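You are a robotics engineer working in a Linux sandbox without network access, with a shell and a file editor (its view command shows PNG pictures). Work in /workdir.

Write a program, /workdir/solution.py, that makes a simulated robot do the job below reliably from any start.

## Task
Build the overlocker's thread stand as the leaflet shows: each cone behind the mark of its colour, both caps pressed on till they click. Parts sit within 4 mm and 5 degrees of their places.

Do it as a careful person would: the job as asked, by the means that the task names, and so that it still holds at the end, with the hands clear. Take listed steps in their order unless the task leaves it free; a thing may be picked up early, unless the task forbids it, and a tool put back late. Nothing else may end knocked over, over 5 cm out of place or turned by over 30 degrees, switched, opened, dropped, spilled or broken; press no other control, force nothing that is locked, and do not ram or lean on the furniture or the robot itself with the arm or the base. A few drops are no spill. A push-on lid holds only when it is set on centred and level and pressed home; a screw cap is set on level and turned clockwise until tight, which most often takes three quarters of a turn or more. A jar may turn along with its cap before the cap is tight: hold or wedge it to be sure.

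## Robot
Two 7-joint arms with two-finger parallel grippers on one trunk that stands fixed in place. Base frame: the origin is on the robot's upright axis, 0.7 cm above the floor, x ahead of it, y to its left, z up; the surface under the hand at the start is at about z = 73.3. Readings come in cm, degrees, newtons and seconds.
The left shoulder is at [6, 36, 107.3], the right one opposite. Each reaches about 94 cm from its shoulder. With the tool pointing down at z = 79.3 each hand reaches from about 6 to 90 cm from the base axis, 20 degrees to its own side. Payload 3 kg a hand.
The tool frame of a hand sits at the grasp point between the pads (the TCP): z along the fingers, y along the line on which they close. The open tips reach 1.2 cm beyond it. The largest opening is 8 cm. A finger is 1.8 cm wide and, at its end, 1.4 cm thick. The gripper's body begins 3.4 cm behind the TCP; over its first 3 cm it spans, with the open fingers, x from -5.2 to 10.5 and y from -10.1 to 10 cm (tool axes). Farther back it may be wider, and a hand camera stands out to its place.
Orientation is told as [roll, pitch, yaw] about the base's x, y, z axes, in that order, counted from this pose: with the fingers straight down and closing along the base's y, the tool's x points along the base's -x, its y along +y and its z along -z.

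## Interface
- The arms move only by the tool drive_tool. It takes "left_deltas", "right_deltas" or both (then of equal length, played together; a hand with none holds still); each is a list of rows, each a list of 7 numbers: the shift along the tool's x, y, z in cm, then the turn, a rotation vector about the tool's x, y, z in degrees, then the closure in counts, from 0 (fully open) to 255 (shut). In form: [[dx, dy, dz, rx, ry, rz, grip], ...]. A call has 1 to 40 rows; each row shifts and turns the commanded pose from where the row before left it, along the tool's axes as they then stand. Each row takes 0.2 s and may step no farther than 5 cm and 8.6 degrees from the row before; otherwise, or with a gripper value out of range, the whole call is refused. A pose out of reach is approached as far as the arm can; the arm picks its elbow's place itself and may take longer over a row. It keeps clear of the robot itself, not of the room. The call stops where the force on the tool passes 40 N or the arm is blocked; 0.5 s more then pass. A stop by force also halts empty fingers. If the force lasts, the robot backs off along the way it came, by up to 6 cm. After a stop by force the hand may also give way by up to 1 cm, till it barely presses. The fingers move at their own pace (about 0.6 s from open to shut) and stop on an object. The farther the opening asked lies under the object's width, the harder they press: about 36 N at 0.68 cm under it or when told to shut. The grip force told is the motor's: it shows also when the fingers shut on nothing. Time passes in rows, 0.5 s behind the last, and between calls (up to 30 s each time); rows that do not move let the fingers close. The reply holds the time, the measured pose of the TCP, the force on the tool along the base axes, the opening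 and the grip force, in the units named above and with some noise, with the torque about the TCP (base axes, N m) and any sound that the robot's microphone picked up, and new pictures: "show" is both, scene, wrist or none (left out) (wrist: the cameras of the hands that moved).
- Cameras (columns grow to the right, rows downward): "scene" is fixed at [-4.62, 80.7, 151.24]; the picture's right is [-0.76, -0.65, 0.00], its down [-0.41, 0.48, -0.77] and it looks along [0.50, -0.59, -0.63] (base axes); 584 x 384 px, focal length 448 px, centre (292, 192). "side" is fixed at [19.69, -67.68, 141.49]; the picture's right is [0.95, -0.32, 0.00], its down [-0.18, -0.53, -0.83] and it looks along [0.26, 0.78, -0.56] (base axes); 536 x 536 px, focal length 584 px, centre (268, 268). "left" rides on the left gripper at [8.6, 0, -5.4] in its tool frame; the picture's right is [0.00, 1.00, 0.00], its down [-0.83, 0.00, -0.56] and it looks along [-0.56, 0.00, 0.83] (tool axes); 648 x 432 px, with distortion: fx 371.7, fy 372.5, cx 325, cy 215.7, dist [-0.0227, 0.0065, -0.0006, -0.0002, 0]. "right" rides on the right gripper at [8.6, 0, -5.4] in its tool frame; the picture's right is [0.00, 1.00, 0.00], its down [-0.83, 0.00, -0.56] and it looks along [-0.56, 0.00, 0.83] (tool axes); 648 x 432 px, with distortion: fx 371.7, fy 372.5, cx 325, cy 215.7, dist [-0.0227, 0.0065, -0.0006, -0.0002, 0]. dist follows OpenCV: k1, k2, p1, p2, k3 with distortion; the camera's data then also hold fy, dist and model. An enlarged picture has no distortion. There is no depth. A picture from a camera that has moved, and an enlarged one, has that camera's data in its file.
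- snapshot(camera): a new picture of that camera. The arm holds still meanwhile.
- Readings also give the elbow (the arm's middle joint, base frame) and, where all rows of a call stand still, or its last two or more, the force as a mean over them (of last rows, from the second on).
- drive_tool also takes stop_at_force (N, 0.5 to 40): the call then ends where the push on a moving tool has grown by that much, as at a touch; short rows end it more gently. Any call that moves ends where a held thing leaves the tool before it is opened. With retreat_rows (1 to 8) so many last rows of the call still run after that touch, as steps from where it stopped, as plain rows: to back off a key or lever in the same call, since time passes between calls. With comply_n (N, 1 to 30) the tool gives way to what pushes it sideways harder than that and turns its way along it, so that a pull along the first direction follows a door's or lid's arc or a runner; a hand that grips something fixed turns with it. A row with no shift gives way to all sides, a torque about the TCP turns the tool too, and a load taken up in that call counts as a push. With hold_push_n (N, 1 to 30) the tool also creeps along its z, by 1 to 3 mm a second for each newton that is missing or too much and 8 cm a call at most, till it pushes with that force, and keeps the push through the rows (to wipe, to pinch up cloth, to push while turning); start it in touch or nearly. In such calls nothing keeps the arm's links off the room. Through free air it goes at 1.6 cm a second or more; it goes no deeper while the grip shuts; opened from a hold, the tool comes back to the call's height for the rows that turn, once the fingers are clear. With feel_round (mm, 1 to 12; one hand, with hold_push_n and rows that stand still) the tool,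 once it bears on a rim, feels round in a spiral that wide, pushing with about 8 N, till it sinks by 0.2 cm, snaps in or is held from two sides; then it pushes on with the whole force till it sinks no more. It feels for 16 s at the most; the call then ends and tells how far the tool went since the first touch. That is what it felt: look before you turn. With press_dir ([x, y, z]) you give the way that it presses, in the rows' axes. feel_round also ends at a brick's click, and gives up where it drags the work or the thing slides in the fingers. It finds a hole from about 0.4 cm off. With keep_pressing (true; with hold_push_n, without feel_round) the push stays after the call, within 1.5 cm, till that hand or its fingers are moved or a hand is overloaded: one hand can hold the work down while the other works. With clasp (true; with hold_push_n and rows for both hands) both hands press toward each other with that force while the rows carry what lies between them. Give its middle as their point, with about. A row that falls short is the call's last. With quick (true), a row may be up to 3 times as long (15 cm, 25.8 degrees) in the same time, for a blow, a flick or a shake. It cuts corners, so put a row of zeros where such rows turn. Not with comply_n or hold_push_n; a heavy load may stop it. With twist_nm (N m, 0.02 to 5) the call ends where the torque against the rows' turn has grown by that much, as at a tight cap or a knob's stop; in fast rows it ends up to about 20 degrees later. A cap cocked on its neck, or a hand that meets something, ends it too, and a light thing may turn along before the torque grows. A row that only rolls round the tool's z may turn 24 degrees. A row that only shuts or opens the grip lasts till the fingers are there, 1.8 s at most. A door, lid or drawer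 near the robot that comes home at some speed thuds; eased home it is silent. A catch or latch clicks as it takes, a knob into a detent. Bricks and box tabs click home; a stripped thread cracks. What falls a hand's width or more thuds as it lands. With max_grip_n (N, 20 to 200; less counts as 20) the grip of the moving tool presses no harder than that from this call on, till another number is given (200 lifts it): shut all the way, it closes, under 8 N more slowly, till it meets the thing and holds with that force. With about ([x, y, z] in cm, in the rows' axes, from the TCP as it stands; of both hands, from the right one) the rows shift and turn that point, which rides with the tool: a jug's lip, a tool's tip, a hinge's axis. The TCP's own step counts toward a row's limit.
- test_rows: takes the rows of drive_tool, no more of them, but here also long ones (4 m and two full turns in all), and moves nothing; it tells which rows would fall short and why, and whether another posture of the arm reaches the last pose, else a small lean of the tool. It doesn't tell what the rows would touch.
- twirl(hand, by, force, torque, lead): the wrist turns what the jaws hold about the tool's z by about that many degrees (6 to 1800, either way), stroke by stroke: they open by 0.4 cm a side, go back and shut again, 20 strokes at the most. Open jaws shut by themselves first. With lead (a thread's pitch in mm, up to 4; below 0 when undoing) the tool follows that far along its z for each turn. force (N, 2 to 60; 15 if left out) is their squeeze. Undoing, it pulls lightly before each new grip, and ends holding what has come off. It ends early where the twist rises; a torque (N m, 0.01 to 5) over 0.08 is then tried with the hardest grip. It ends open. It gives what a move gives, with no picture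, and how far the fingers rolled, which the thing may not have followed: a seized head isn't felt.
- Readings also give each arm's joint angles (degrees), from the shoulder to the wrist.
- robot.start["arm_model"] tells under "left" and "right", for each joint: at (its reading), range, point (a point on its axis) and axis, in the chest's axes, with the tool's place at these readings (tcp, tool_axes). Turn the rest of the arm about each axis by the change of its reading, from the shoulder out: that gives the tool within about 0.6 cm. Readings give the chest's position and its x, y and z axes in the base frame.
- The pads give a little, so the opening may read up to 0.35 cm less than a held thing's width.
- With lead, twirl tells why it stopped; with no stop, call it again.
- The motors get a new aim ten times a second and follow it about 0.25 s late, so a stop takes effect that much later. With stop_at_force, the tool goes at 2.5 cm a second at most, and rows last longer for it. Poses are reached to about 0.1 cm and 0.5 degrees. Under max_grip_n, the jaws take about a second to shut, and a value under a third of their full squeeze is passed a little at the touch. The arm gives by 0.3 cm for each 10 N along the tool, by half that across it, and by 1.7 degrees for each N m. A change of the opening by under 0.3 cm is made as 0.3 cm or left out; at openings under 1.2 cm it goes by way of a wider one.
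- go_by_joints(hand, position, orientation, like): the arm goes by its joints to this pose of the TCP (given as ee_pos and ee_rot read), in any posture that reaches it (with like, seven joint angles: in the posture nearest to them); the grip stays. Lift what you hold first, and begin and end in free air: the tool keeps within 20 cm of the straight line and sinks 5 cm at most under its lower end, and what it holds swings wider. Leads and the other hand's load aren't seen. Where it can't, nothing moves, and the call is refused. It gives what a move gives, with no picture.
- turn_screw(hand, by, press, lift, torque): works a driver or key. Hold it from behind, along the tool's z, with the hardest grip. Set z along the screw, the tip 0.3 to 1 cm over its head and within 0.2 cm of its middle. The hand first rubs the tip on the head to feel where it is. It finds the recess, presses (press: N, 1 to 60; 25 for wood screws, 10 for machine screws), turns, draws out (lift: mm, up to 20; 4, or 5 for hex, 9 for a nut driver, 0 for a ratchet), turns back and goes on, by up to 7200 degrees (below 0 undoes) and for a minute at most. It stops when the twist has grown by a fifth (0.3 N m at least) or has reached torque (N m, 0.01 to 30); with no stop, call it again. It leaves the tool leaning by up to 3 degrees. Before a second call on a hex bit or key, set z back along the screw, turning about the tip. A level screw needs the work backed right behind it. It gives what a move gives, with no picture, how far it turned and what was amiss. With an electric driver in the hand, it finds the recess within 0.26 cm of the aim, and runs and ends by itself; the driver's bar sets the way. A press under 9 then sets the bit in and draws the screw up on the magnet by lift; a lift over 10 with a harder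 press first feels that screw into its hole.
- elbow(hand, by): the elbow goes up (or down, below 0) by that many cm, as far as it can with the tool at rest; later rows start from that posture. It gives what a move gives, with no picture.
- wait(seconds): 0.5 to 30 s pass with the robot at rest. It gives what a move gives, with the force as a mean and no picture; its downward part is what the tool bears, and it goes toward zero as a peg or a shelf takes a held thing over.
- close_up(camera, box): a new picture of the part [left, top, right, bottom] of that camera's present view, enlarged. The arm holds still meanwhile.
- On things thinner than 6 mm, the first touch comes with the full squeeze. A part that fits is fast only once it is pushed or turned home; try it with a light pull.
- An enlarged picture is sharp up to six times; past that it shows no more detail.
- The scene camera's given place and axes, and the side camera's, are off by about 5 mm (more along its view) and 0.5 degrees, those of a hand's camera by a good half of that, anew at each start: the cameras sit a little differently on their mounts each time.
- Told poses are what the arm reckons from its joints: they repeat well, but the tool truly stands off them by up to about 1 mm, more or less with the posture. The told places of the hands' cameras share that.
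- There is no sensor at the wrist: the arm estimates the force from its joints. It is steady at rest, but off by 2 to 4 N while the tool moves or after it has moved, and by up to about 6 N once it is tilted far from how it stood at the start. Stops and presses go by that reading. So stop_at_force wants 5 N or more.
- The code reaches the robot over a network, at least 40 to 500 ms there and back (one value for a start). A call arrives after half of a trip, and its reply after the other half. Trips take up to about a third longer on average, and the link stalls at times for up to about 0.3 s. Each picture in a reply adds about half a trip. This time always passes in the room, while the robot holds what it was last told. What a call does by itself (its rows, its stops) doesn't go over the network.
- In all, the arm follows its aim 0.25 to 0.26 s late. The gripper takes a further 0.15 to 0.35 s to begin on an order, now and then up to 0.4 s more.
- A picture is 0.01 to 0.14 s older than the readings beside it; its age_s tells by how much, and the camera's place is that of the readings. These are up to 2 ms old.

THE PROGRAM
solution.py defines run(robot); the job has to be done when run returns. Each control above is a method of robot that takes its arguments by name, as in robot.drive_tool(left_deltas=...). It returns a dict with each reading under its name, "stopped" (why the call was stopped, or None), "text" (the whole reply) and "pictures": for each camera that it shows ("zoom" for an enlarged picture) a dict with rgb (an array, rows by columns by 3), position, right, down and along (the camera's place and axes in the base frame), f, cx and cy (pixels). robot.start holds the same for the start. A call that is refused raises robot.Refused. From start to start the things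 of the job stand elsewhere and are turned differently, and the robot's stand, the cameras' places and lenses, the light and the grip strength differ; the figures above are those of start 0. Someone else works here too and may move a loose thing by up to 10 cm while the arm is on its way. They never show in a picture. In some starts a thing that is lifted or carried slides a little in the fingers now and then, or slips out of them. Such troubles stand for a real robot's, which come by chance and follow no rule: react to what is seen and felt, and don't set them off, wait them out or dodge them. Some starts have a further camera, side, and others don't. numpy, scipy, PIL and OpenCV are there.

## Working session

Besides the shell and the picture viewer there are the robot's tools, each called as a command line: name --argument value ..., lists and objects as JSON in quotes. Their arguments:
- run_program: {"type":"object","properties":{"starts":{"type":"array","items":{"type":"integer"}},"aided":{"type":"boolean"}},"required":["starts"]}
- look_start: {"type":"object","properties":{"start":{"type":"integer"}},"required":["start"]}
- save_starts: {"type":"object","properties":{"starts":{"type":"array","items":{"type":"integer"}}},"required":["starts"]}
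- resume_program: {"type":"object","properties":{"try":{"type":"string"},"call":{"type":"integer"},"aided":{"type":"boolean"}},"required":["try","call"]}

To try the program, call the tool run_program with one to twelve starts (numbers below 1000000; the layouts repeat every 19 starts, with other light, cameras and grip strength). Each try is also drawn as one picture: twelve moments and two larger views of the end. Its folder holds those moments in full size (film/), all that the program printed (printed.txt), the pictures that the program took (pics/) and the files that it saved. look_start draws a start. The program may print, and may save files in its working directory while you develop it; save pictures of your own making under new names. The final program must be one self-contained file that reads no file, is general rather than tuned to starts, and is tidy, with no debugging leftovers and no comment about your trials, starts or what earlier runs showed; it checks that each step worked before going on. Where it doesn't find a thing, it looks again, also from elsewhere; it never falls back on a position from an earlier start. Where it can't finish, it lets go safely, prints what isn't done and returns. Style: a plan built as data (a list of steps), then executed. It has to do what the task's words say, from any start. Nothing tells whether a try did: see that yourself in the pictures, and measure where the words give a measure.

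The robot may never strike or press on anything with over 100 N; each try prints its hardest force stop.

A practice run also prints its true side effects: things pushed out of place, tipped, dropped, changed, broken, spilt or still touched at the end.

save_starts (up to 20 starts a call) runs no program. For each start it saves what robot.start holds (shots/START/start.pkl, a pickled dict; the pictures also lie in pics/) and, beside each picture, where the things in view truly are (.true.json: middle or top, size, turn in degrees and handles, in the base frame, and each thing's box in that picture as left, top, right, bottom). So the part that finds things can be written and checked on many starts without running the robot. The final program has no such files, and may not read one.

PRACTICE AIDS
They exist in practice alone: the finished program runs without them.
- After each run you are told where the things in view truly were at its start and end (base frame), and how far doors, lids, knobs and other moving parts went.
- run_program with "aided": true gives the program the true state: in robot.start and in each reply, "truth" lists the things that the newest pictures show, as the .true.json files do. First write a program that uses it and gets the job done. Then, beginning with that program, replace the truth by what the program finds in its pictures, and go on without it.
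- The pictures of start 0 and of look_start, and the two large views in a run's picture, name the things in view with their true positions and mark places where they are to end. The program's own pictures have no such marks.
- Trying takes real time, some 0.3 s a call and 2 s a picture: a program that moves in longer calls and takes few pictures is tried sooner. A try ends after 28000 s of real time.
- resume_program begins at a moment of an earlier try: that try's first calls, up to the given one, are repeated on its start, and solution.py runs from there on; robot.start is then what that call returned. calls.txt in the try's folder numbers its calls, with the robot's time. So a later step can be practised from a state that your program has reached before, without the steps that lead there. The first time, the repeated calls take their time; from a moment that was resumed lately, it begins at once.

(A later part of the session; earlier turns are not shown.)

```bash
cd /workdir && sed -n 310,600p src/8_job.py
```

```text
    def resting_poses(self, held, spots, spot_costs):
        """The tool's poses that bring the held part to rest on these spots, and their costs."""
        axis, opening = held.pose.axis, held.kind.widths[1] + 1
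        hinge = unit(np.cross(axis, [0.02, 0, -1]))
        poses, costs = [], []
        for rank, tilt in enumerate(held.kind.tilts):
            tilt = tilt if held.kind is MAST else min(tilt, angle_between(axis, -UP))
            lean = swing(TOOL_DOWN @ turn(hinge * tilt) @ axis, UP) @ TOOL_DOWN
            body = (Pose(R=lean) * held.pose)(held.kind.shape.points)
            height = max(-body[:, 2].min(), tips_depth(lean, opening) + 0.15, 0.5 - (BODY_CORNERS @ lean[2]).min())
            cost = rank + 2 * (height + body[:, 2].min())
            for (spot, spot_cost), yaw in itertools.product(zip(spots, spot_costs), range(0, 360, 30)):
                about = level(spot, self.room.stand.heading + yaw)
                poses.append(about * Pose([*-body[:, :2].mean(0), height], lean))
                costs.append(cost + spot_cost)
        return poses, np.array(costs)

    def put_down(self, arm, step):
        """Puts the held part on free table near its seat, as near to upright as the grip allows."""
        room, held = self.room, arm.held
        points = room.points()
        poses, costs = self.resting_poses(held, *room.free_spots(room.stand([-14, step.y, 0]), arm.linkage.shoulder))
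        skin = SKINS[held.kind]
        crowded = [box_distance((pose * held.pose).inverse()(points), np.array([[skin.min(0), skin.max(0)]])) < 1.5
                   or not room.on_table((pose * held.pose)(skin[::7])).all() for pose in poses]
        tool, _ = self.cheapest(arm, poses, np.where(crowded, np.inf, costs), (0, 4, 10), arm.width + 1.2, points)
        if tool is None:
            raise Trouble(f"there is no room to put the {held.kind.name} down")
        self.travel(arm, tool.shifted(UP * (2 + held.kind.slack)))
        arm.lower([(tool.p[2] + 0.5, 0.5), (tool.p[2], 0.15)], TOUCH_FORCE)
        arm.held = None
        arm.set_opening(arm.width + 1.2)
        raise Lost(f"the {held.kind.name} is put down on a free spot", held.moved(arm.pose))

    def shoves(self, part):
        """The best way for each arm and direction to push the part with shut fingers: tool, cost, arm, direction."""
        room = self.room
        skin, points = part.pose(SKINS[part.kind]), room.points(part)
        in_the_way = cKDTree(points[points[:, 2] > max(skin[:, 2].min() + 0.5, part.centre[2] - 0.5)])
        leans = grid((0, 20, -20, 40, 55), range(0, 360, 30))
        for way in ring(1, 0, 16) @ room.stand.R.T:
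            gap = np.mean([min(in_the_way.query(skin + way * far)[0].min(), 3) for far in (1, 2, 3, 4, 6)])
            start = part.centre + way * (((skin - part.centre) @ way).min() - 2.3)
            floor = room.floor_under([start, start + way * SHOVE])
            turns = [tool_axes(0, pitch, room.stand.heading + yaw) for pitch, yaw in leans]
            poses = [Pose(start - R[:, 2], R).at_height(max(start[2], floor + tips_depth(R, 0) + 0.17)) for R in turns]
            clear = [box_distance(pose.inverse()(skin), hand_boxes(0)) > 0.2 for pose in poses]
            costs = np.where(clear, abs(leans[:, 0]) / 20 - 4 * gap, np.inf)
            for arm in self.arms * bool(room.on_table(part.centre + 2 * SHOVE * way)):
                yield *self.cheapest(arm, poses, costs, (0, 2, 4, HOVER, 12), 0, points, 0.15,
                                     np.outer((1, 0.7, 0.35), SHOVE * way)), arm, way

    def shove(self, part):
        """Pushes a part that no hand can take into the open, if there is a way to."""
        tool, _, arm, way = min(self.shoves(part), key=lambda option: option[1], default=[None] * 4)
        if tool is None:
            return
        arm.opening = 0
        self.travel(arm, tool.shifted(UP * HOVER))
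        arm.lower([(tool.p[2], 0.5)], TOUCH_FORCE)
        start = arm.command
        arm.drive([(start.shifted(SHOVE * way), 0.3)], stop_at_force=TOUCH_FORCE)
        arm.move([(start, 1.0)])
        self.room.loose.remove(part)
        raise Lost(f"the {part.kind.name} is pushed into the open", part.moved(Pose(SHOVE * way)))

    # ------------------------------------------------------------ setting a part on

    @staticmethod
    def measure_grip(arm, views):
        """Finds how the held part sits in the fingers; if it has moved, most likely it slid down."""
        held, frame = arm.held, upright_frame(arm.pose)
        shape, before = held.kind.shape, arm.pose * held.pose
        slides = np.arange(-1.5 - held.kind.slack, 1.0, 0.06)
        tries = [(grid([0], [0], span(0.12, 0.06), [0], [0], [0]), 0.003, 0.0),
                 (grid([0], [0], slides, [0], span(3, 1), [0]), 0.003, 0.04),
                 (grid(span(0.6, 0.15), [0], slides[::2], [0], span(21, 3), [0]), 0.1, 0.2)]
        best, best_support = before, 0.45
        for changes, play, handicap in tries:
            if best_support > 0.85 - handicap:
                break
            pose, _ = search(shape, views, before, frame, changes, 0.08)
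            pose, support = refine(shape, views, pose, frame, (play, 0.03, 0.2, 0.1, 1.0, 0.3), (6, 4, 3, 2, 2))
            if support - handicap > best_support:
                best, best_support = pose, support - handicap
        held.pose = arm.pose.inverse() * best
        return best_support

    def measure_stand(self, arm, views):
        """The stand's pose as this arm sees it from where it is."""
        solids = self.room.part_solids() + [(arm.pose * arm.held.pose)(SKINS[arm.held.kind])]
        pose, support = refine(STAND, [view.without(solids) for view in views], arm.stand,
                               Pose([*arm.pose.p[:2], arm.stand.p[2]]), (0.1, 0.1, 0.03, 0, 0, 0.05), (5, 4, 3, 2))
        return pose if support > 0.5 and norm(pose.p - arm.stand.p) < 0.35 else arm.stand

    def aim(self, arm, step):
        """Looks at the held part and at its seat; returns the tool's pose with the part home."""
        kind, views = step.kind, [arm.look()]
        part = arm.pose * arm.held.pose
        if kind is MAST:
            views.append(arm.look_closer(views[0], part(grid((-1.5, 1.5), (-1.5, 1.5), (-2, 2.5)))))
        self.measure_grip(arm, views)
        seat = self.measure_stand(arm, views) * Pose([0, step.y, step.seat])
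        part = arm.pose * arm.held.pose
        axes = swing(part.axis, UP) @ part.R
        if kind is RAIL:
            axes = seat.R @ turn([0, 0, 180 * round(wrapped(part.heading - seat.heading) / 180)])
        return Pose(seat.p, axes) * arm.held.pose.inverse()

    @staticmethod
    def close_in(arm, entry):
        """Brings the held part to just above its entry. If it touches on the way, it has slid down unseen."""
        z = entry.p[2] + 0.7
        arm.settle(entry.at_height(max(z, arm.pose.p[2])), 0.15)
        if arm.pose.p[2] > z + 0.15 and arm.lower([(z, 0.5)], TOUCH_FORCE):
            arm.held = arm.held.moved(Pose((entry.p[2] - arm.pose.p[2]) * arm.pose.R[2]))
            arm.rise(0.7, 0.7)

    def thread_on(self, arm, step, home):
        """Lowers the held part onto its pin or into its socket; after a miss it lifts it and aims anew."""
        # How far a mast has slid hardly shows, so it counts as in once it stops well below the socket's rim.
        leeway = step.depth - 0.8 if step.kind is MAST else 0.45
        for offset in AIM_OFFSETS:
            self.close_in(arm, home.shifted(UP * step.depth))
            home = self.aim(arm, step)
            entry, end = home.p[2] + step.depth, home.p[2] + self.release_rise(step, arm.held.pose)
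            arm.settle(home.shifted(upright_frame(home).R @ offset).at_height(entry + 0.35), point=arm.held.pose.p)
            beyond = 0.0 if step.finish == "slide" else 0.3
            arm.lower([(entry - 0.5, 0.12), (end + 0.4, 0.5), (end - beyond, 0.12)], TOUCH_FORCE)
            if end + 0.45 < arm.pose.p[2] < entry - 1.2:
                arm.lower([(end, 0.2)], 2 * TOUCH_FORCE, comply_n=5)
            if arm.pose.p[2] > end + leeway:
                end += self.aim(arm, step).p[2] - home.p[2]
            if arm.pose.p[2] < end + leeway:
                return
            arm.rise(max(entry - arm.pose.p[2], 0) + 0.7, 0.7)
        raise Trouble(f"the {step.kind.name} doesn't go on")

    def set_on(self, arm, step):
        home, _ = self.choose_seat_pose(arm, step, arm.held.pose)
        if home is None:
            raise Trouble(f"the {arm.side} arm doesn't get the {step.kind.name} to its seat")
        self.travel(arm, home.shifted(UP * (step.depth + 2 + step.kind.slack)))
        self.link.sounds = ""
        self.thread_on(arm, step, self.aim(arm, step))
        part, arm.held = arm.held.moved(arm.pose), None
        arm.set_opening(arm.width + 1.2)
        arm.rise(HOVER)
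        arm.set_opening(FULL_OPENING)
        if not self.check_seated(arm, step):
            raise Lost(f"the {step.kind.name} isn't on its seat", part)

    def seated_in(self, view, step):
        """The step's part on its seat, if the picture shows it there."""
        kind, seat = step.kind, self.room.stand * Pose([0, step.y, step.seat])
        frame = seat.shifted(UP * kind.height / 2)
        changes = grid(span(0.1, 0.1), span(0.1, 0.1), np.arange(-0.3, step.depth, 0.1), [0], [0], [0])
        pose, _ = search(kind.shape, [view], seat, frame, changes, 0.1)
        pose, support = refine(kind.shape, [view], pose, frame, (0.01, 0.01, 0.2, 0.5, 0.5, 0.1))
        coloured = kind in (MAST, RAIL) or colour_share(view, kind, step.colour, pose)[0] > 0.2
        if support > (0.45 if coloured else 0.65) and pose.p[2] - seat.p[2] < 0.5:
            return Part(kind, step.colour, seat)
        return None

    def check_seated(self, arm, step):
        """Looks whether the step's part is on its seat, from here and if need be from elsewhere."""
        stand = self.room.stand
        others = (self.look_at(self.arms, stand([0, step.y, step.seat + step.kind.height / 2]), 24, 0, stand.heading + yaw)
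                  for yaw in (35, -35))
        for view in filter(None, itertools.chain([arm.look()], others)):
            part = self.seated_in(view, step)
            if part is not None:
                self.room.mounted[step] = part
                return True
        return False

    def press_home(self, step):
        """Presses on the top of a cap with the shut fingers till it clicks."""
        cap = self.room.mounted[step]
        options = []
        for arm in self.arms:
            ways = grid((0, -12, 12, -24), range(-180, 180, 15))
            top = arm.stand([0, step.y, step.seat + cap.kind.height])
            poses = [Pose(top, tool_axes(0, pitch, yaw)) * Pose([0, 0, -1.2]) for pitch, yaw in ways]
            costs = abs(ways[:, 0]) / 4 + [norm(turn_of(pose.R @ arm.pose.R.T)) / 90 + norm(top - arm.pose.p) / 30
                                           for pose in poses]
            options.append((*self.cheapest(arm, poses, costs, (0, 4), 0, self.room.points(cap), 0.1), arm))
        tool, _, arm = min(options, key=lambda option: option[1])
        if tool is None:
            raise Trouble("no hand gets over the cap")
        arm.opening = 0
        self.travel(arm, tool.shifted(UP * 2))
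        arm.settle(tool.shifted(UP * 1.5), 0.1)
        arm.lower([(tool.p[2] - 0.5, 0.25)], TOUCH_FORCE)
        arm.drive([(arm.command, 1.0)] * 14, hold_push_n=30, press_dir=(-arm.pose.R[2]).round(3).tolist())
        arm.rise(HOVER, 3.1)
        arm.set_opening(FULL_OPENING)

    # ------------------------------------------------------------ carrying out a step

    def clicked(self):
        return any(sound in self.link.sounds for sound in ("snap", "click"))

    def attempt(self, step, stray):
        """Sets a part on, the stray one first; where that can't be done, it lays the part or a neighbour elsewhere."""
        parts = [stray] if stray in self.room.loose else self.room.parts(*step.sort) or [self.look_for(*step.sort)]
        if parts == [None]:
            raise Trouble(f"no {step.kind.name} is to be seen")
        direct = self.choose_grasp([part for part in parts if part.tilt < 6 or part.kind is MAST], step)
        grasp = direct or self.choose_grasp(parts)
        if grasp is None:
            self.shove(parts[0])
            grasp = self.choose_grasp(self.room.worst_neighbour(parts[0]))
        if grasp is None:
            self.room.loose.remove(parts[0])
            raise Lost(f"no hand gets at the {step.kind.name}", parts[0])
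        self.take(grasp)
        if direct:
            self.set_on(grasp.arm, step)
        else:
            self.put_down(grasp.arm, step)

    def free_hands(self, step):
        """Leaves both hands empty, open and above the parts."""
        for arm in self.arms:
            if arm.held:
                self.put_down(arm, step)
            if arm.opening < FULL_OPENING:
                arm.rise(HOVER)
                arm.set_opening(FULL_OPENING)

    def find_again(self, step, lost):
        """Looks for a lost part, first on the step's seat if it was over that. Returns it if it lies loose."""
        arm = min(self.arms, key=lambda arm: norm(arm.pose.p - lost.centre))
        over_seat = lost.sort == step.sort and norm((lost.centre - arm.stand([0, step.y, 0]))[:2]) < 2
        if over_seat and self.check_seated(arm, step):
            return None
        return self.look_for(*lost.sort, lost.centre)

    def carry_out(self, step):
        """True once the step is done."""
        lost = stray = None
        for _ in range(ATTEMPTS):
            try:
                self.free_hands(step)
                if lost:
                    found = self.find_again(step, lost)
                    stray, lost = found if lost.sort == step.sort else stray, None
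                if step not in self.room.mounted:
                    self.attempt(step, stray)
                if step.finish == "click" and not self.clicked():
                    self.press_home(step)
                    if not self.clicked():
                        raise Trouble("the cap didn't click")
                return True
            except Trouble as trouble:
                print(f"{step.name}: {trouble}")
                lost = trouble.part if isinstance(trouble, Lost) else lost
        return False

    def withdraw(self, step):
        for _ in range(3):
            with suppress(Trouble):
                self.free_hands(step)
                for arm in self.arms:
                    self.travel(arm, arm.parking)
                return


def run(robot):
    builder = Builder(robot)
    try:
        plan = builder.survey()
    except Trouble as trouble:
        print(f"Nothing is done: {trouble}")
        return
    for done, step in enumerate(plan):
        if not builder.carry_out(step):
            print("Not done:", ", ".join(left.name for left in plan[done:]))
            break
    builder.withdraw(step)
```

```bash
cd /workdir && cat src/4_finding.py
```

```text
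# ---------------------------------------------------------------- finding things

def find_stand(view, rough_z):
    """The stand's pose and the colours of its marks, pin by pin, if all four are in the picture."""
    spots = [(colour, view.on_level(blob.mean(0), rough_z))
             for colour in MARK_COLOURS for blob in view.blobs(colour, rough_z, 2.5, 16)]
    length = PIN_Y[0] - PIN_Y[-1]
    for (_, first), (_, last) in itertools.permutations(spots, 2):
        if not 0.7 < norm(first - last) / length < 1.4:
            continue
        wanted = np.linspace(first, last, 4)
        row = [min(spots, key=lambda spot: norm(spot[1] - place)) for place in wanted]
        colours = [colour for colour, _ in row]
        if len(set(colours)) < 4 or norm([place for _, place in row] - wanted, axis=1).max() > 0.6:
            continue
        middle = view.pose.p + (wanted.mean(0) - view.pose.p) * length / norm(first - last)
        across = np.cross(first - last, UP)
        pose = level(middle, np.degrees(np.arctan2(across[1], across[0]))) * Pose([-MARK_X, 0, 0])
        plate = view.project(pose(grid((-2, -1, 0, 1), span(15, 1), [0])))
        if view.lookup(view.mask("slate"), plate).mean() < 0.3:
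            continue
        pose, support = refine(STAND, [view], pose, pose, (2, 2, 2, 0, 0, 3), (5, 3, 2, 2))
        if support > 0.6:
            return pose, colours
    return None, None


def sighting(shape, view, pose, changes, freedom):
    """Where a shape's edges lie in one picture: its points, their pixels, normals and weights."""
    pose, _ = search(shape, [view], pose, pose, changes, 0.15)
    pose, support = refine(shape, [view], pose, pose, freedom, (6, 4, 3, 2, 2))
    points, tangents = shape.edges(view, pose)
    if support < 0.65 or len(points) < 120:
        return None
    pixels, normals = view.normals(pose(points), tangents @ pose.R.T)
    offsets, weights = view.nearest_edges(pixels, normals, 2)
    return points, pixels + offsets[:, None] * normals, normals, weights * (abs(offsets) < 1.2)


def calibrate(stand, views):
    """Finds the stand and the error of a camera's mount together, from the marks and the open pads."""
    marks = [(view, sighting(STAND, view, stand, grid(span(1.5, 0.15), span(1.5, 0.15), span(1, 0.5), [0], [0], [0]),
                             (2, 2, 2, 0.5, 0.5, 2))) for view in views]
    pads = [(view, sighting(OPEN_PADS, View(view.picture, view.tool, Pose()), view.tool,
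                            grid(span(1, 0.15), span(0.7, 0.15), span(1, 0.15), [0], [0], [0]),
                            (1, 1, 1, 0.3, 0.3, 0.3))) for view in views]
    marks, pads = ([pair for pair in pairs if pair[1]] for pairs in (marks, pads))
    expected = np.array([2, 2, 2, 0.1, 0.1, 3, 0.3, 0.3, 0.5, 0.3, 0.3, 0.3])

    def errors(x, view, seen, pose):
        points, targets, normals, weights = seen
        camera = view.told * Pose(x[6:9], turn(x[9:]))
        return ((view.project(pose(points), camera) - targets) * normals).sum(1) * weights

    def misfit(x):
        return np.concatenate([errors(x, view, seen, nudged(stand, stand, x[:6])) for view, seen in marks]
                              + [errors(x, view, seen, view.tool) / 2 for view, seen in pads] + [x / expected])

    while len(marks) >= 3:
        x = least_squares(misfit, np.zeros(12), x_scale=expected).x
        pose = nudged(stand, stand, x[:6])
        misses = [np.sqrt(np.mean(errors(x, view, seen, pose) ** 2)) for view, seen in marks]
        if max(misses) < 1.0:
            return level(pose.p, pose.heading), Pose(x[6:9], turn(x[9:]))
        marks.pop(int(np.argmax(misses)))
    return None, None


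def colour_share(view, kind, colour, pose):
    """How much of the part's place in the picture has its colour, and how much of it is in sight."""
    middle = UP * kind.height / 2
    skin = (kind.shape.pieces or [kind.shape.points])[0][::3] - middle
    pixels = view.project(pose(middle + np.r_[0.85 * skin, 0.55 * skin]))
    shown = view.shows(pixels)
    return (view.lookup(view.mask(colour), pixels) & shown).sum() / max(shown.sum(), 1), shown.mean()


def fit_resting(views, kind, pose, within):
    """Fits a round part that rests like this, somewhere near."""
    frame = Pose(pose(UP * kind.height / 2))
    step = max(within / 8, 0.05)
    pose, _ = search(kind.shape, views, pose, frame, grid(span(within, step), span(within, step), *[[0]] * 4), step)
    spin = 0 if abs(pose.axis[2]) > 0.99 else 10
    reach = max(3, min(10, 0.15 * views[0].scale(frame.p)))
    return refine(kind.shape, views, pose, Pose(pose(UP * kind.height / 2)), (0.5, 0.5, 0, 0, 0, spin),
                  (reach, 0.7 * reach, 2, 2))


def find_upright(views, kind, colour, table_z, allowed):
    """The round parts of that kind and colour that stand on the table, the surest first."""
    fits = []
    for view in views:
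        for blob in view.blobs(colour, table_z + kind.height / 2, *kind.areas):
            middle = view.on_level(blob.mean(0), table_z + kind.height / 2)
            if allowed(middle):
                fits.append(fit_resting([view], kind, Pose([*middle[:2], table_z]), 0.5 + 0.45 * kind.radius)
                            + (view,))
    found = []
    for pose, support, view in fits:
        shares = [share for share, shown in (colour_share(other, kind, colour, pose) for other in views) if shown > 0.6]
        score = support * min(1.0, 0.1 + colour_share(view, kind, colour, pose)[1])
        if score > 0.5 and shares and np.median(shares) > 0.3:
            found.append(Part(kind, colour, pose, score))
    found.sort(key=lambda part: -part.score)
    return [part for n, part in enumerate(found)
            if all(norm(part.centre - better.centre) > 1.7 * kind.radius for better in found[:n])]


def directions(count):
    """Directions spread evenly over the sphere, straight up and down among them."""
    z, around = np.linspace(1, -1, count), np.arange(count) * np.pi * (3 - np.sqrt(5))
    return np.c_[np.sqrt(1 - z * z) * np.cos(around), np.sqrt(1 - z * z) * np.sin(around), z]


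def carve(views, colour, blob, table_z):
    """Points of space that lie in the first picture's blob and have its colour in the other pictures."""
    heights = table_z + np.arange(0.2, 16, 0.2)
    points = views[0].on_level(blob[::len(blob) // 400 + 1], heights[:, None, None]).reshape(-1, 3)
    votes = np.zeros(len(points))
    for view in views[1:]:
        pixels = view.project(points)
        vote = 3 * view.mask(colour) - 1 - 4 * (view.mask("table") | view.mask("slate"))
        votes += view.lookup(vote, pixels) * view.shows(pixels)
    return points[votes >= max(np.sort(votes)[-len(points) // 100] - 1, 2)]


def rough_poses(kind, cloud):
    """Poses in which a part may fill the cloud, the cloud's frame, and shifts to try in that frame."""
    axes = np.linalg.svd(cloud - cloud.mean(0), full_matrices=False)[2].T
    frame, along = Pose(cloud.mean(0), axes * np.linalg.det(axes)), axes[:, 0]
    if kind is RAIL:
        turns = [turn(along * roll) @ swing([0, 1, 0], along) for roll in range(0, 180, 15)]
    else:
        turns = [swing(UP, axis) for axis in np.r_[[along, -along], directions(0 if kind is MAST else 150)]]
    unseen = abs(np.ptp(kind.shape.points, axis=0).max() - np.ptp(cloud @ along))
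    poses = [Pose(frame.p, R) * Pose(-UP * kind.height / 2) for R in turns]
    return poses, frame, grid(span(1.2 + unseen / 2, 0.4), span(1.2, 0.4), span(1.2, 0.4), [0], [0], [0])


def evidence(shape, views, part):
    """How much the pictures speak for the part: the length of its edges that show, less that of the others."""
    total = 0.0
    for view in views:
        points, tangents = shape.edges(view, part.pose, 5000)
        if len(points):
            pixels, normals = view.normals(part.pose(points), tangents @ part.pose.R.T)
            offsets, weights = view.nearest_edges(pixels, normals, 2)
            doubles = cKDTree(pixels).query_ball_point(pixels, 1.3, return_length=True)
            total += ((weights * np.exp(-offsets ** 2) - 0.4) / doubles).sum() / view.scale(part.centre)
    return total


def settled(views, part, table_z):
    """The freely fitted part, put square on what it rests on if the pictures agree."""
    if part.kind is MAST:
        return part.moved(Pose(-MAST_CORE_RISE * UP))
    if part.kind is RAIL:
        part = part.flipped() if part.tilt > 90 else part
        pose = part.pose.turned(swing(part.pose.axis, UP), part.centre)
        fits = [refine(RAIL.shape, views, pose, pose, (0.3, 0.3, 0.3, 0, 0, 1))]
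    else:
        fits = [fit_resting(views, part.kind, Pose([*part.centre[:2], floor]), 0.3)
                for floor in (table_z, table_z + PLATE_THICKNESS) if abs(part.pose.p[2] - floor) < 0.5]
    return next((Part(*part.sort, *fit) for fit in fits if part.tilt < 15 and fit[1] > part.score - 0.1), part)


def fit_any_way(views, kind, colour, blob, table_z):
    """The part that shows as a blob in the first of the pictures, however it lies, or None."""
    cloud, shape, middle = carve(views, colour, blob, table_z), kind.shape, UP * kind.height / 2
    if len(cloud) < 30:
        return None
    if kind is MAST:
        views, shape = [view.hues() for view in views], MAST_CORE
    poses, frame, shifts = rough_poses(kind, cloud)
    poses = [search(shape, views, pose, frame, shifts, 0.4)[0] for pose in poses]
    shifts = grid(*[span(0.24, 0.12)] * 3, [0], [0], [0])
    rough = sorted((search(shape, views, pose, frame, shifts, 0.15) for pose in poses), key=lambda fit: -fit[1])
    tilts = np.linspace(-60, 60, 5) / max(np.ptp(shape.points, axis=0).max(), 5)
    changes = grid(*[span(0.2, 0.2)] * 3, tilts, *((0,), tilts) if kind is RAIL else (tilts, (0,)))
    parts = []
    for pose in [way for pose, _ in rough[:6] for way in (pose, Part(kind, colour, pose).flipped().pose)]:
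        for step in (0.3, 0.15):
            pose, _ = search(shape, views, pose, Pose(pose(middle), pose.R), changes, step)
        parts.append(Part(kind, colour, *refine(shape, views, pose, Pose(pose(middle), pose.R), (0.5, 0.5, 0.5, 8, 8, 2))))
    part = settled(views, max(parts, key=lambda part: evidence(shape, views, part)), table_z)
    coloured = np.median([colour_share(view, kind, colour, part.pose)[0] for view in views])
    lowest = part.pose(kind.shape.points)[:, 2].min()
    return part if part.score > 0.52 and coloured > 0.5 and lowest > table_z - 0.5 else None


def long_way(view, blob, z):
    """The middle, the heading across and the length of a longish patch on the level z."""
    points = view.on_level(blob[::3], z)
    along = np.linalg.svd(points - points.mean(0), full_matrices=False)[2][0]
    reach = (points - points.mean(0)) @ along
    middle = points.mean(0) + along * (reach.max() + reach.min()) / 2
    return middle, np.degrees(np.arctan2(-along[0], along[1])), np.ptp(reach)


def find_bar(views, shape, size, colour, floors, allowed):
    """The best fit of a longish box of that colour that lies on one of the floors, and its score."""
    width, length, height = size
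    inside = grid((-0.3 * width, 0.3 * width), span(length / 2 - 0.5, 1.5), [height])
    outside = np.r_[grid((-width / 2 - 2, width / 2 + 2), span(length / 2, length / 4), [height]),
                    grid((-0.5, 0, 0.5), (-length / 2 - 0.8, length / 2 + 0.8), [height])]
    guesses = []
    for view in views:
        for blob in view.blobs(colour, floors[0] + height, 0.1 * width * length, 3 * width * length):
            for floor in floors:
                middle, heading, seen = long_way(view, blob, floor + height)
                if allowed(middle) and 0.25 * length < seen < 1.6 * length:
                    line = level(middle - UP * height, heading)
                    shifts = grid((-0.6, 0, 0.6), span(abs(length - seen) / 2 + 0.1, 0.7), [0])
                    guesses += [[*place, heading] for place in line(shifts)]
    if not guesses:
        return None, 0.0
    guesses = np.array(guesses)
    scores = colour_match(views, colour, guesses, inside) - colour_match(views, colour, guesses, outside)
    best = None, 0.0
    for floor in floors:
        on_floor = np.where(abs(guesses[:, 2] - floor) < 1e-6, scores, -1)
        if on_floor.max() > 0.35:
            guess = guesses[np.argmax(on_floor)]
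            pose = level(guess[:3], guess[3])
            changes = grid(span(0.8, 0.2), span(1.2, 0.2), [0], [0], [0], span(60 / length, 20 / length))
            pose, _ = search(shape, views, pose, pose, changes, 0.2)
            fit = refine(shape, views, pose, pose, (0.5, 0.5, 0.01, 0, 0, 2))
            best = max(best, fit, key=lambda found: found[1])
    return best


def find_leaflet(views, stand, wall_x):
    """The pose of the middle of the leaflet's lower edge, with x to its back."""
    def border(inset, side_inset):
        side = LEAFLET_SIZE[0] / 2 - side_inset
        points = np.r_[grid([0], span(side, 4), [inset]), grid([0], (-side, side), (2, 4, 6, 8, 10))]
        return LEAFLET_LEAN(points)

    pose, score = stand.shifted(-PLATE_THICKNESS * UP), 0.0
    for xs, ys, headings, play in ((np.arange(5, max(wall_x - 12, 20), 1.2), span(36, 3), span(24, 4), 2.0),
                                   (span(1.5, 0.3), span(4, 0.5), span(3, 1), 0.8)):
        changes = grid(xs, ys, [0], headings)
        places = np.c_[pose(changes[:, :3]), pose.heading + changes[:, 3]]
        scores = colour_match(views, "white", places, border(0.8, play)) \
            * colour_match(views, "table", places, border(-1.0, -play))
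        best = places[np.argmax(scores)]
        pose, score = level(best[:3], best[3]), scores.max()
    return refine(LEAFLET, views, pose, pose, (0.5, 0.5, 0, 0, 0, 1), (8, 6, 4, 3, 2))[0] if score > 0.25 else None
```

```bash
cd /workdir && cat src/2_pictures.py
```

```text
# ---------------------------------------------------------------- pictures

# Colours against the table's own, in log units: red over green, blue over green, brightness.
COLOURS = {
    "yellow": ((0.15, 0.52), (-9.0, -0.45), (-1.6, 9.0)),
    "green": ((-9.0, -0.22), (-1.2, 0.05), (-1.6, 9.0)),
    "red": ((0.55, 9.0), (-0.15, 0.7), (-2.6, 9.0)),
    "blue": ((-9.0, 0.05), (0.48, 9.0), (-2.2, 9.0)),
    "orange": ((0.55, 1.3), (-9.0, -0.12), (-1.9, 9.0)),
    "wood": ((0.22, 0.55), (-0.5, -0.03), (-1.4, 0.3)),
    "white": ((0.04, 0.2), (0.085, 0.3), (-0.42, 9.0)),
    "steel": ((0.04, 0.2), (0.085, 0.3), (-0.9, 9.0)),
    "cream": ((0.08, 0.22), (-0.03, 0.14), (-0.3, 9.0)),
    "black": ((0.035, 0.25), (0.1, 0.42), (-9.0, -0.42)),
    "slate": ((-0.1, 0.06), (0.17, 0.42), (-1.5, 0.1)),
    "table": ((-0.1, 0.065), (-0.13, 0.085), (-1.2, 0.6)),
}


class View:
    """A picture by a hand's camera, with the tool's pose. mount corrects the camera's told place."""

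    def __init__(self, picture, tool, mount):
        self.picture, self.tool = picture, tool
        self.rgb = np.ascontiguousarray(picture["rgb"], np.float32)
        self.smooth = cv2.GaussianBlur(self.rgb, (0, 0), 0.8)
        axes = np.array([picture["right"], picture["down"], picture["along"]], float).T
        self.told = Pose(picture["position"], Rotation.from_matrix(axes).as_matrix())
        self.pose = self.told * mount
        self.f = np.array([picture["f"], picture.get("fy", picture["f"])], float)
        self.c = np.array([picture["cx"], picture["cy"]], float) - 0.5
        self.dist = np.array(picture.get("dist", np.zeros(5)), float)
        self.size = np.array(self.rgb.shape[1::-1])
        self.hidden = np.zeros(self.rgb.shape[:2], np.uint8)
        self.tones = None
        self.fields = {}

    def distort(self, xy):
        k1, k2, p1, p2, k3 = self.dist
        x, y = xy[..., 0], xy[..., 1]
        r2 = np.minimum(x * x + y * y, 2.0)
        k = 1 + r2 * (k1 + r2 * (k2 + r2 * k3))
        return np.stack([x * k + 2 * p1 * x * y + p2 * (r2 + 2 * x * x),
                         y * k + p1 * (r2 + 2 * y * y) + 2 * p2 * x * y], -1)

    def project(self, points, pose=None):
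        pose = pose or self.pose
        q = (np.asarray(points, float) - pose.p) @ pose.R
        return self.distort(np.clip(q[..., :2] / np.maximum(q[..., 2:], 0.05), -9, 9)) * self.f + self.c

    def rays(self, pixels):
        seen = (np.asarray(pixels, float) - self.c) / self.f
        xy = seen.copy()
        for _ in range(8):
            xy += seen - self.distort(xy)
        return unit(np.concatenate([xy, np.ones_like(xy[..., :1])], -1)) @ self.pose.R.T

    def on_level(self, pixels, z):
        rays = self.rays(pixels)
        return self.pose.p + rays * (z - self.pose.p[2]) / np.minimum(rays[..., 2:], -1e-3)

    def scale(self, point):
        """Pixels per cm at that point."""
        return self.f[0] / max((point - self.pose.p) @ self.pose.axis, 1.0)

    def lookup(self, image, pixels):
        index = np.clip(np.round(pixels), 0, self.size - 1).astype(int)
        return image[index[..., 1], index[..., 0]]

    def shows(self, pixels, margin=3):
        inside = np.all((pixels >= margin) & (pixels <= self.size - 1 - margin), -1)
        return inside & (self.lookup(self.hidden, pixels) == 0)

    def hide(self, points):
        """Leaves out of all measurements what the convex solid round these points covers."""
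        hull = cv2.convexHull(np.round(self.project(points)).astype(np.int32))
        cv2.fillConvexPoly(self.hidden, hull, 1)

    def without(self, solids):
        """The same picture with these solids hidden."""
        view = copy.copy(self)
        view.hidden = self.hidden.copy()
        for points in solids:
            view.hide(points)
        return view

    def hues(self):
        """The same picture without light and shade."""
        view = copy.copy(self)
        view.smooth, view.fields = 128 * np.exp(np.clip(self.tones, -0.3, 0.3) * np.float32([2, 2, 0])), {}
        return view

    def balance(self, tint=None):
        """Rates all colours against the table's, whose tint may be known. Returns the tint."""
        r, g, b = np.moveaxis(np.log(self.smooth + 2), 2, 0)
        tones = np.dstack([r - g, b - g, g])
        if tint is None:
            greenness = g - (r + b) / 2
            table = (greenness > 0.09) & (greenness < 0.3) & (r - g > -0.3) & (b < g)
        else:
            table = norm(tones[..., :2] - tint, axis=2) < 0.08
        table &= (g > np.log(45)) & (self.hidden == 0)
        if table.mean() > 0.02:
            reference = np.median(tones[table], 0)
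        else:
            reference = np.r_[np.median(tones, (0, 1))[:2] if tint is None else tint, np.percentile(g, 75)]
        self.tones = (tones - reference).astype(np.float32)
        return reference[:2]

    def mask(self, colour):
        low, high = zip(*COLOURS[colour])
        return (cv2.inRange(self.tones, low, high) > 0) & (self.hidden == 0)

    def blobs(self, colour, z, least, most):
        """The pixels of each patch of that colour whose area on the level z lies in the range."""
        mask = cv2.morphologyEx(self.mask(colour).astype(np.uint8), cv2.MORPH_CLOSE, np.ones((3, 3)))
        mask = cv2.morphologyEx(mask, cv2.MORPH_OPEN, np.ones((5, 5)))
        count, labels, stats, centres = cv2.connectedComponentsWithStats(mask)
        found = []
        for i in range(1, count):
            area = stats[i, cv2.CC_STAT_AREA] / self.scale(self.on_level(centres[i], z)) ** 2
            if least <= area <= most:
                found.append(np.argwhere(labels == i)[:, ::-1].astype(float))
        return found

    def edge_field(self, blur):
        """The doubled direction of the edge at each pixel; its length tells how clear it is."""
        if blur not in self.fields:
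            image = cv2.GaussianBlur(np.log(self.smooth + 15), (0, 0), blur)
            gx, gy = (cv2.Sobel(image, cv2.CV_32F, *d) / 8 for d in ((1, 0), (0, 1)))
            xx, yy, xy = (gx * gx).sum(2), (gy * gy).sum(2), (gx * gy).sum(2)
            self.fields[blur] = np.dstack([xx - yy, 2 * xy]) / (xx + yy + (0.06 / blur) ** 2)[..., None]
        return self.fields[blur]

    def normals(self, points, tangents):
        pixels = self.project(points)
        along = unit(self.project(points + 0.01 * tangents) - pixels)
        return pixels, along[:, ::-1] * [1, -1]

    def nearest_edges(self, pixels, normals, reach):
        """How far along each normal the best edge lies, and how clear it is (0 to 1)."""
        steps = np.arange(-reach - 2, reach + 2.01, 0.5)
        lines = pixels[:, None] + steps[:, None] * normals[:, None]
        along = (normals[:, ::-1] * [1, -1])[:, None]
        colour = np.mean([cv2.remap(self.smooth, (lines + k * along).astype(np.float32), None,
                                    cv2.INTER_LINEAR, borderMode=cv2.BORDER_REPLICATE)
                          for k in (-1.5, 0, 1.5)], 0)
        slope = norm(colour[:, 4:] - colour[:, :-4], axis=2)
        before, here, after, steps = slope[:, :-2], slope[:, 1:-1], slope[:, 2:], steps[3:-3]
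        peaks = here * (here >= before) * (here > after)
        best = np.arange(len(pixels)), np.argmax(peaks * np.exp(-(steps / reach) ** 2), 1)
        bend = np.minimum(before[best] - 2 * here[best] + after[best], -1e-6)
        offsets = steps[best[1]] + 0.25 * np.clip((before[best] - after[best]) / bend, -1, 1)
        return offsets, np.clip((peaks[best] / (colour.mean((1, 2)) + 15) - 0.03) / 0.07, 0, 1)


# ---------------------------------------------------------------- fitting outlines

class Shape:
    """The edges that a thing shows: outlines of convex pieces, and loops with the normals of their faces."""

    def __init__(self, pieces=(), loops=()):
        self.pieces, self.loops = list(pieces), list(loops)
        self.points = np.concatenate(self.pieces + [loop for loop, _ in self.loops])

    def edges(self, view, pose, count=160):
        """Points and tangents of the edges in sight, in the thing's own frame."""
        eye = pose.inverse()(view.pose.p)
        lines = [piece[cv2.convexHull(view.project(pose(piece)).astype(np.float32), returnPoints=False)[:, 0]]
                 for piece in self.pieces]
        facing = [np.ones(len(line), bool) for line in lines]
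        lines += [loop for loop, _ in self.loops]
        facing = np.concatenate(facing + [(unit(eye - loop) * normals).sum(1) > 0.17 for loop, normals in self.loops])
        if not facing.any():
            return np.zeros((0, 3)), np.zeros((0, 3))
        a, b = np.concatenate(lines)[facing], np.concatenate([np.roll(line, -1, 0) for line in lines])[facing]
        lengths = np.minimum(norm(view.project(pose(b)) - view.project(pose(a)), axis=1), 3000) + 1e-9
        ends = np.cumsum(lengths)
        at = np.arange(0, ends[-1], 2.5)
        i = np.searchsorted(ends, at)
        points = b[i] + ((ends[i] - at) / lengths[i])[:, None] * (a[i] - b[i])
        seen = np.flatnonzero(view.shows(view.project(pose(points))))
        if len(seen) > count:
            seen = seen[np.linspace(0, len(seen) - 1, count).astype(int)]
        return points[seen], unit(b - a)[i[seen]]


def nudged(pose, frame, change):
    """The pose, shifted by change[:3] and turned by change[3:] in and about the frame."""
    return pose.turned(turn(frame.R @ change[3:]), frame.p).shifted(frame.R @ change[:3])


def search(shape, views, pose, frame, changes, step):
    """The best of the nudged poses, which lie about step apart, by how well the edges match."""
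    turns, shifts = turn(changes[:, 3:] @ frame.R.T), changes[:, :3] @ frame.R.T + frame.p
    scores, total = np.zeros(len(changes)), 0
    for view in views:
        points, tangents = shape.edges(view, pose, 90)
        if len(points) < 8:
            continue
        _, n = view.normals(pose(points), tangents @ pose.R.T)
        wanted = np.c_[n[:, 0] ** 2 - n[:, 1] ** 2, 2 * n[:, 0] * n[:, 1]]
        field = view.edge_field(int(np.clip(round(0.5 * step * view.scale(pose(points).mean(0))), 1, 6)))
        pixels = view.project((pose(points) - frame.p) @ turns.transpose(0, 2, 1) + shifts[:, None])
        scores += (np.maximum((view.lookup(field, pixels) * wanted).sum(2), 0) ** 2 * view.shows(pixels)).sum(1)
        total += len(points)
    remoteness = norm(changes / np.maximum(abs(changes).max(0), 1e-9), axis=1)
    best = np.argmax(scores / max(total, 1) - 0.02 * remoteness)
    return nudged(pose, frame, changes[best]), scores[best] / max(total, 1)


def refine(shape, views, pose, frame, freedom, reaches=(4, 3, 2, 2)):
    """Draws the pose onto the edges; freedom is how far it is expected to shift and turn.

    Returns the pose and the share of its edges that the pictures confirm.
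    """
    freedom, change, support = np.array(freedom, float), np.zeros(6), 0.0
    for reach in reaches:
        now = nudged(pose, frame, change * freedom)
        slopes, offsets, weights, slack = [], [], [], []
        for view in views:
            points, tangents = shape.edges(view, now)
            if len(points) < 8:
                continue
            points = now(points)
            pixels, normals = view.normals(points, tangents @ now.R.T)
            offset, weight = view.nearest_edges(pixels, normals, reach)
            moves = [np.tile(a, (len(points), 1)) for a in frame.R.T]
            moves += [np.radians(np.cross(a, points - frame.p)) for a in frame.R.T]
            moved = view.project(points + 1e-3 * np.array(moves))
            slopes.append(((moved - pixels) * normals).sum(2).T * 1e3 * freedom)
            offsets.append(offset)
            weights.append(weight)
            slack.append(np.full(len(points), max(1.0, 0.03 * view.scale(points.mean(0)))))
        if not slopes:
            return pose, 0.0
        slopes, offsets, weights, slack = map(np.concatenate, (slopes, offsets, weights, slack))
        step = np.zeros(6)
        for softness in (reach, reach / 2, 0.7, 0.7):
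            w = weights / (1 + ((offsets - slopes @ step) / (softness * slack)) ** 2) ** 2 / slack ** 2
            step = np.linalg.solve((slopes.T * w) @ slopes + np.eye(6), (slopes.T * w) @ offsets - change)
        change += step
        support = float(np.mean((abs(offsets - slopes @ step) < slack) * np.minimum(2 * weights, 1)))
    return nudged(pose, frame, change * freedom), support


def colour_map(views, colours, points):
    """For each point, the share of the pictures of it in which it has one of these colours."""
    hits, seen = np.zeros(points.shape[:-1]), np.zeros(points.shape[:-1])
    for view in views:
        pixels = view.project(points)
        shown = view.shows(pixels)
        seen += shown
        hits += shown & view.lookup(np.any([view.mask(colour) for colour in colours], 0), pixels)
    return hits / np.maximum(seen, 1)


def colour_match(views, colour, places, pattern):
    """For each place (x, y, z, heading), the colour's share on a pattern of points that is put there."""
    points = pattern @ turn(places[:, 3:] * UP).transpose(0, 2, 1) + places[:, None, :3]
    return colour_map(views, [colour], points).mean(1)
```

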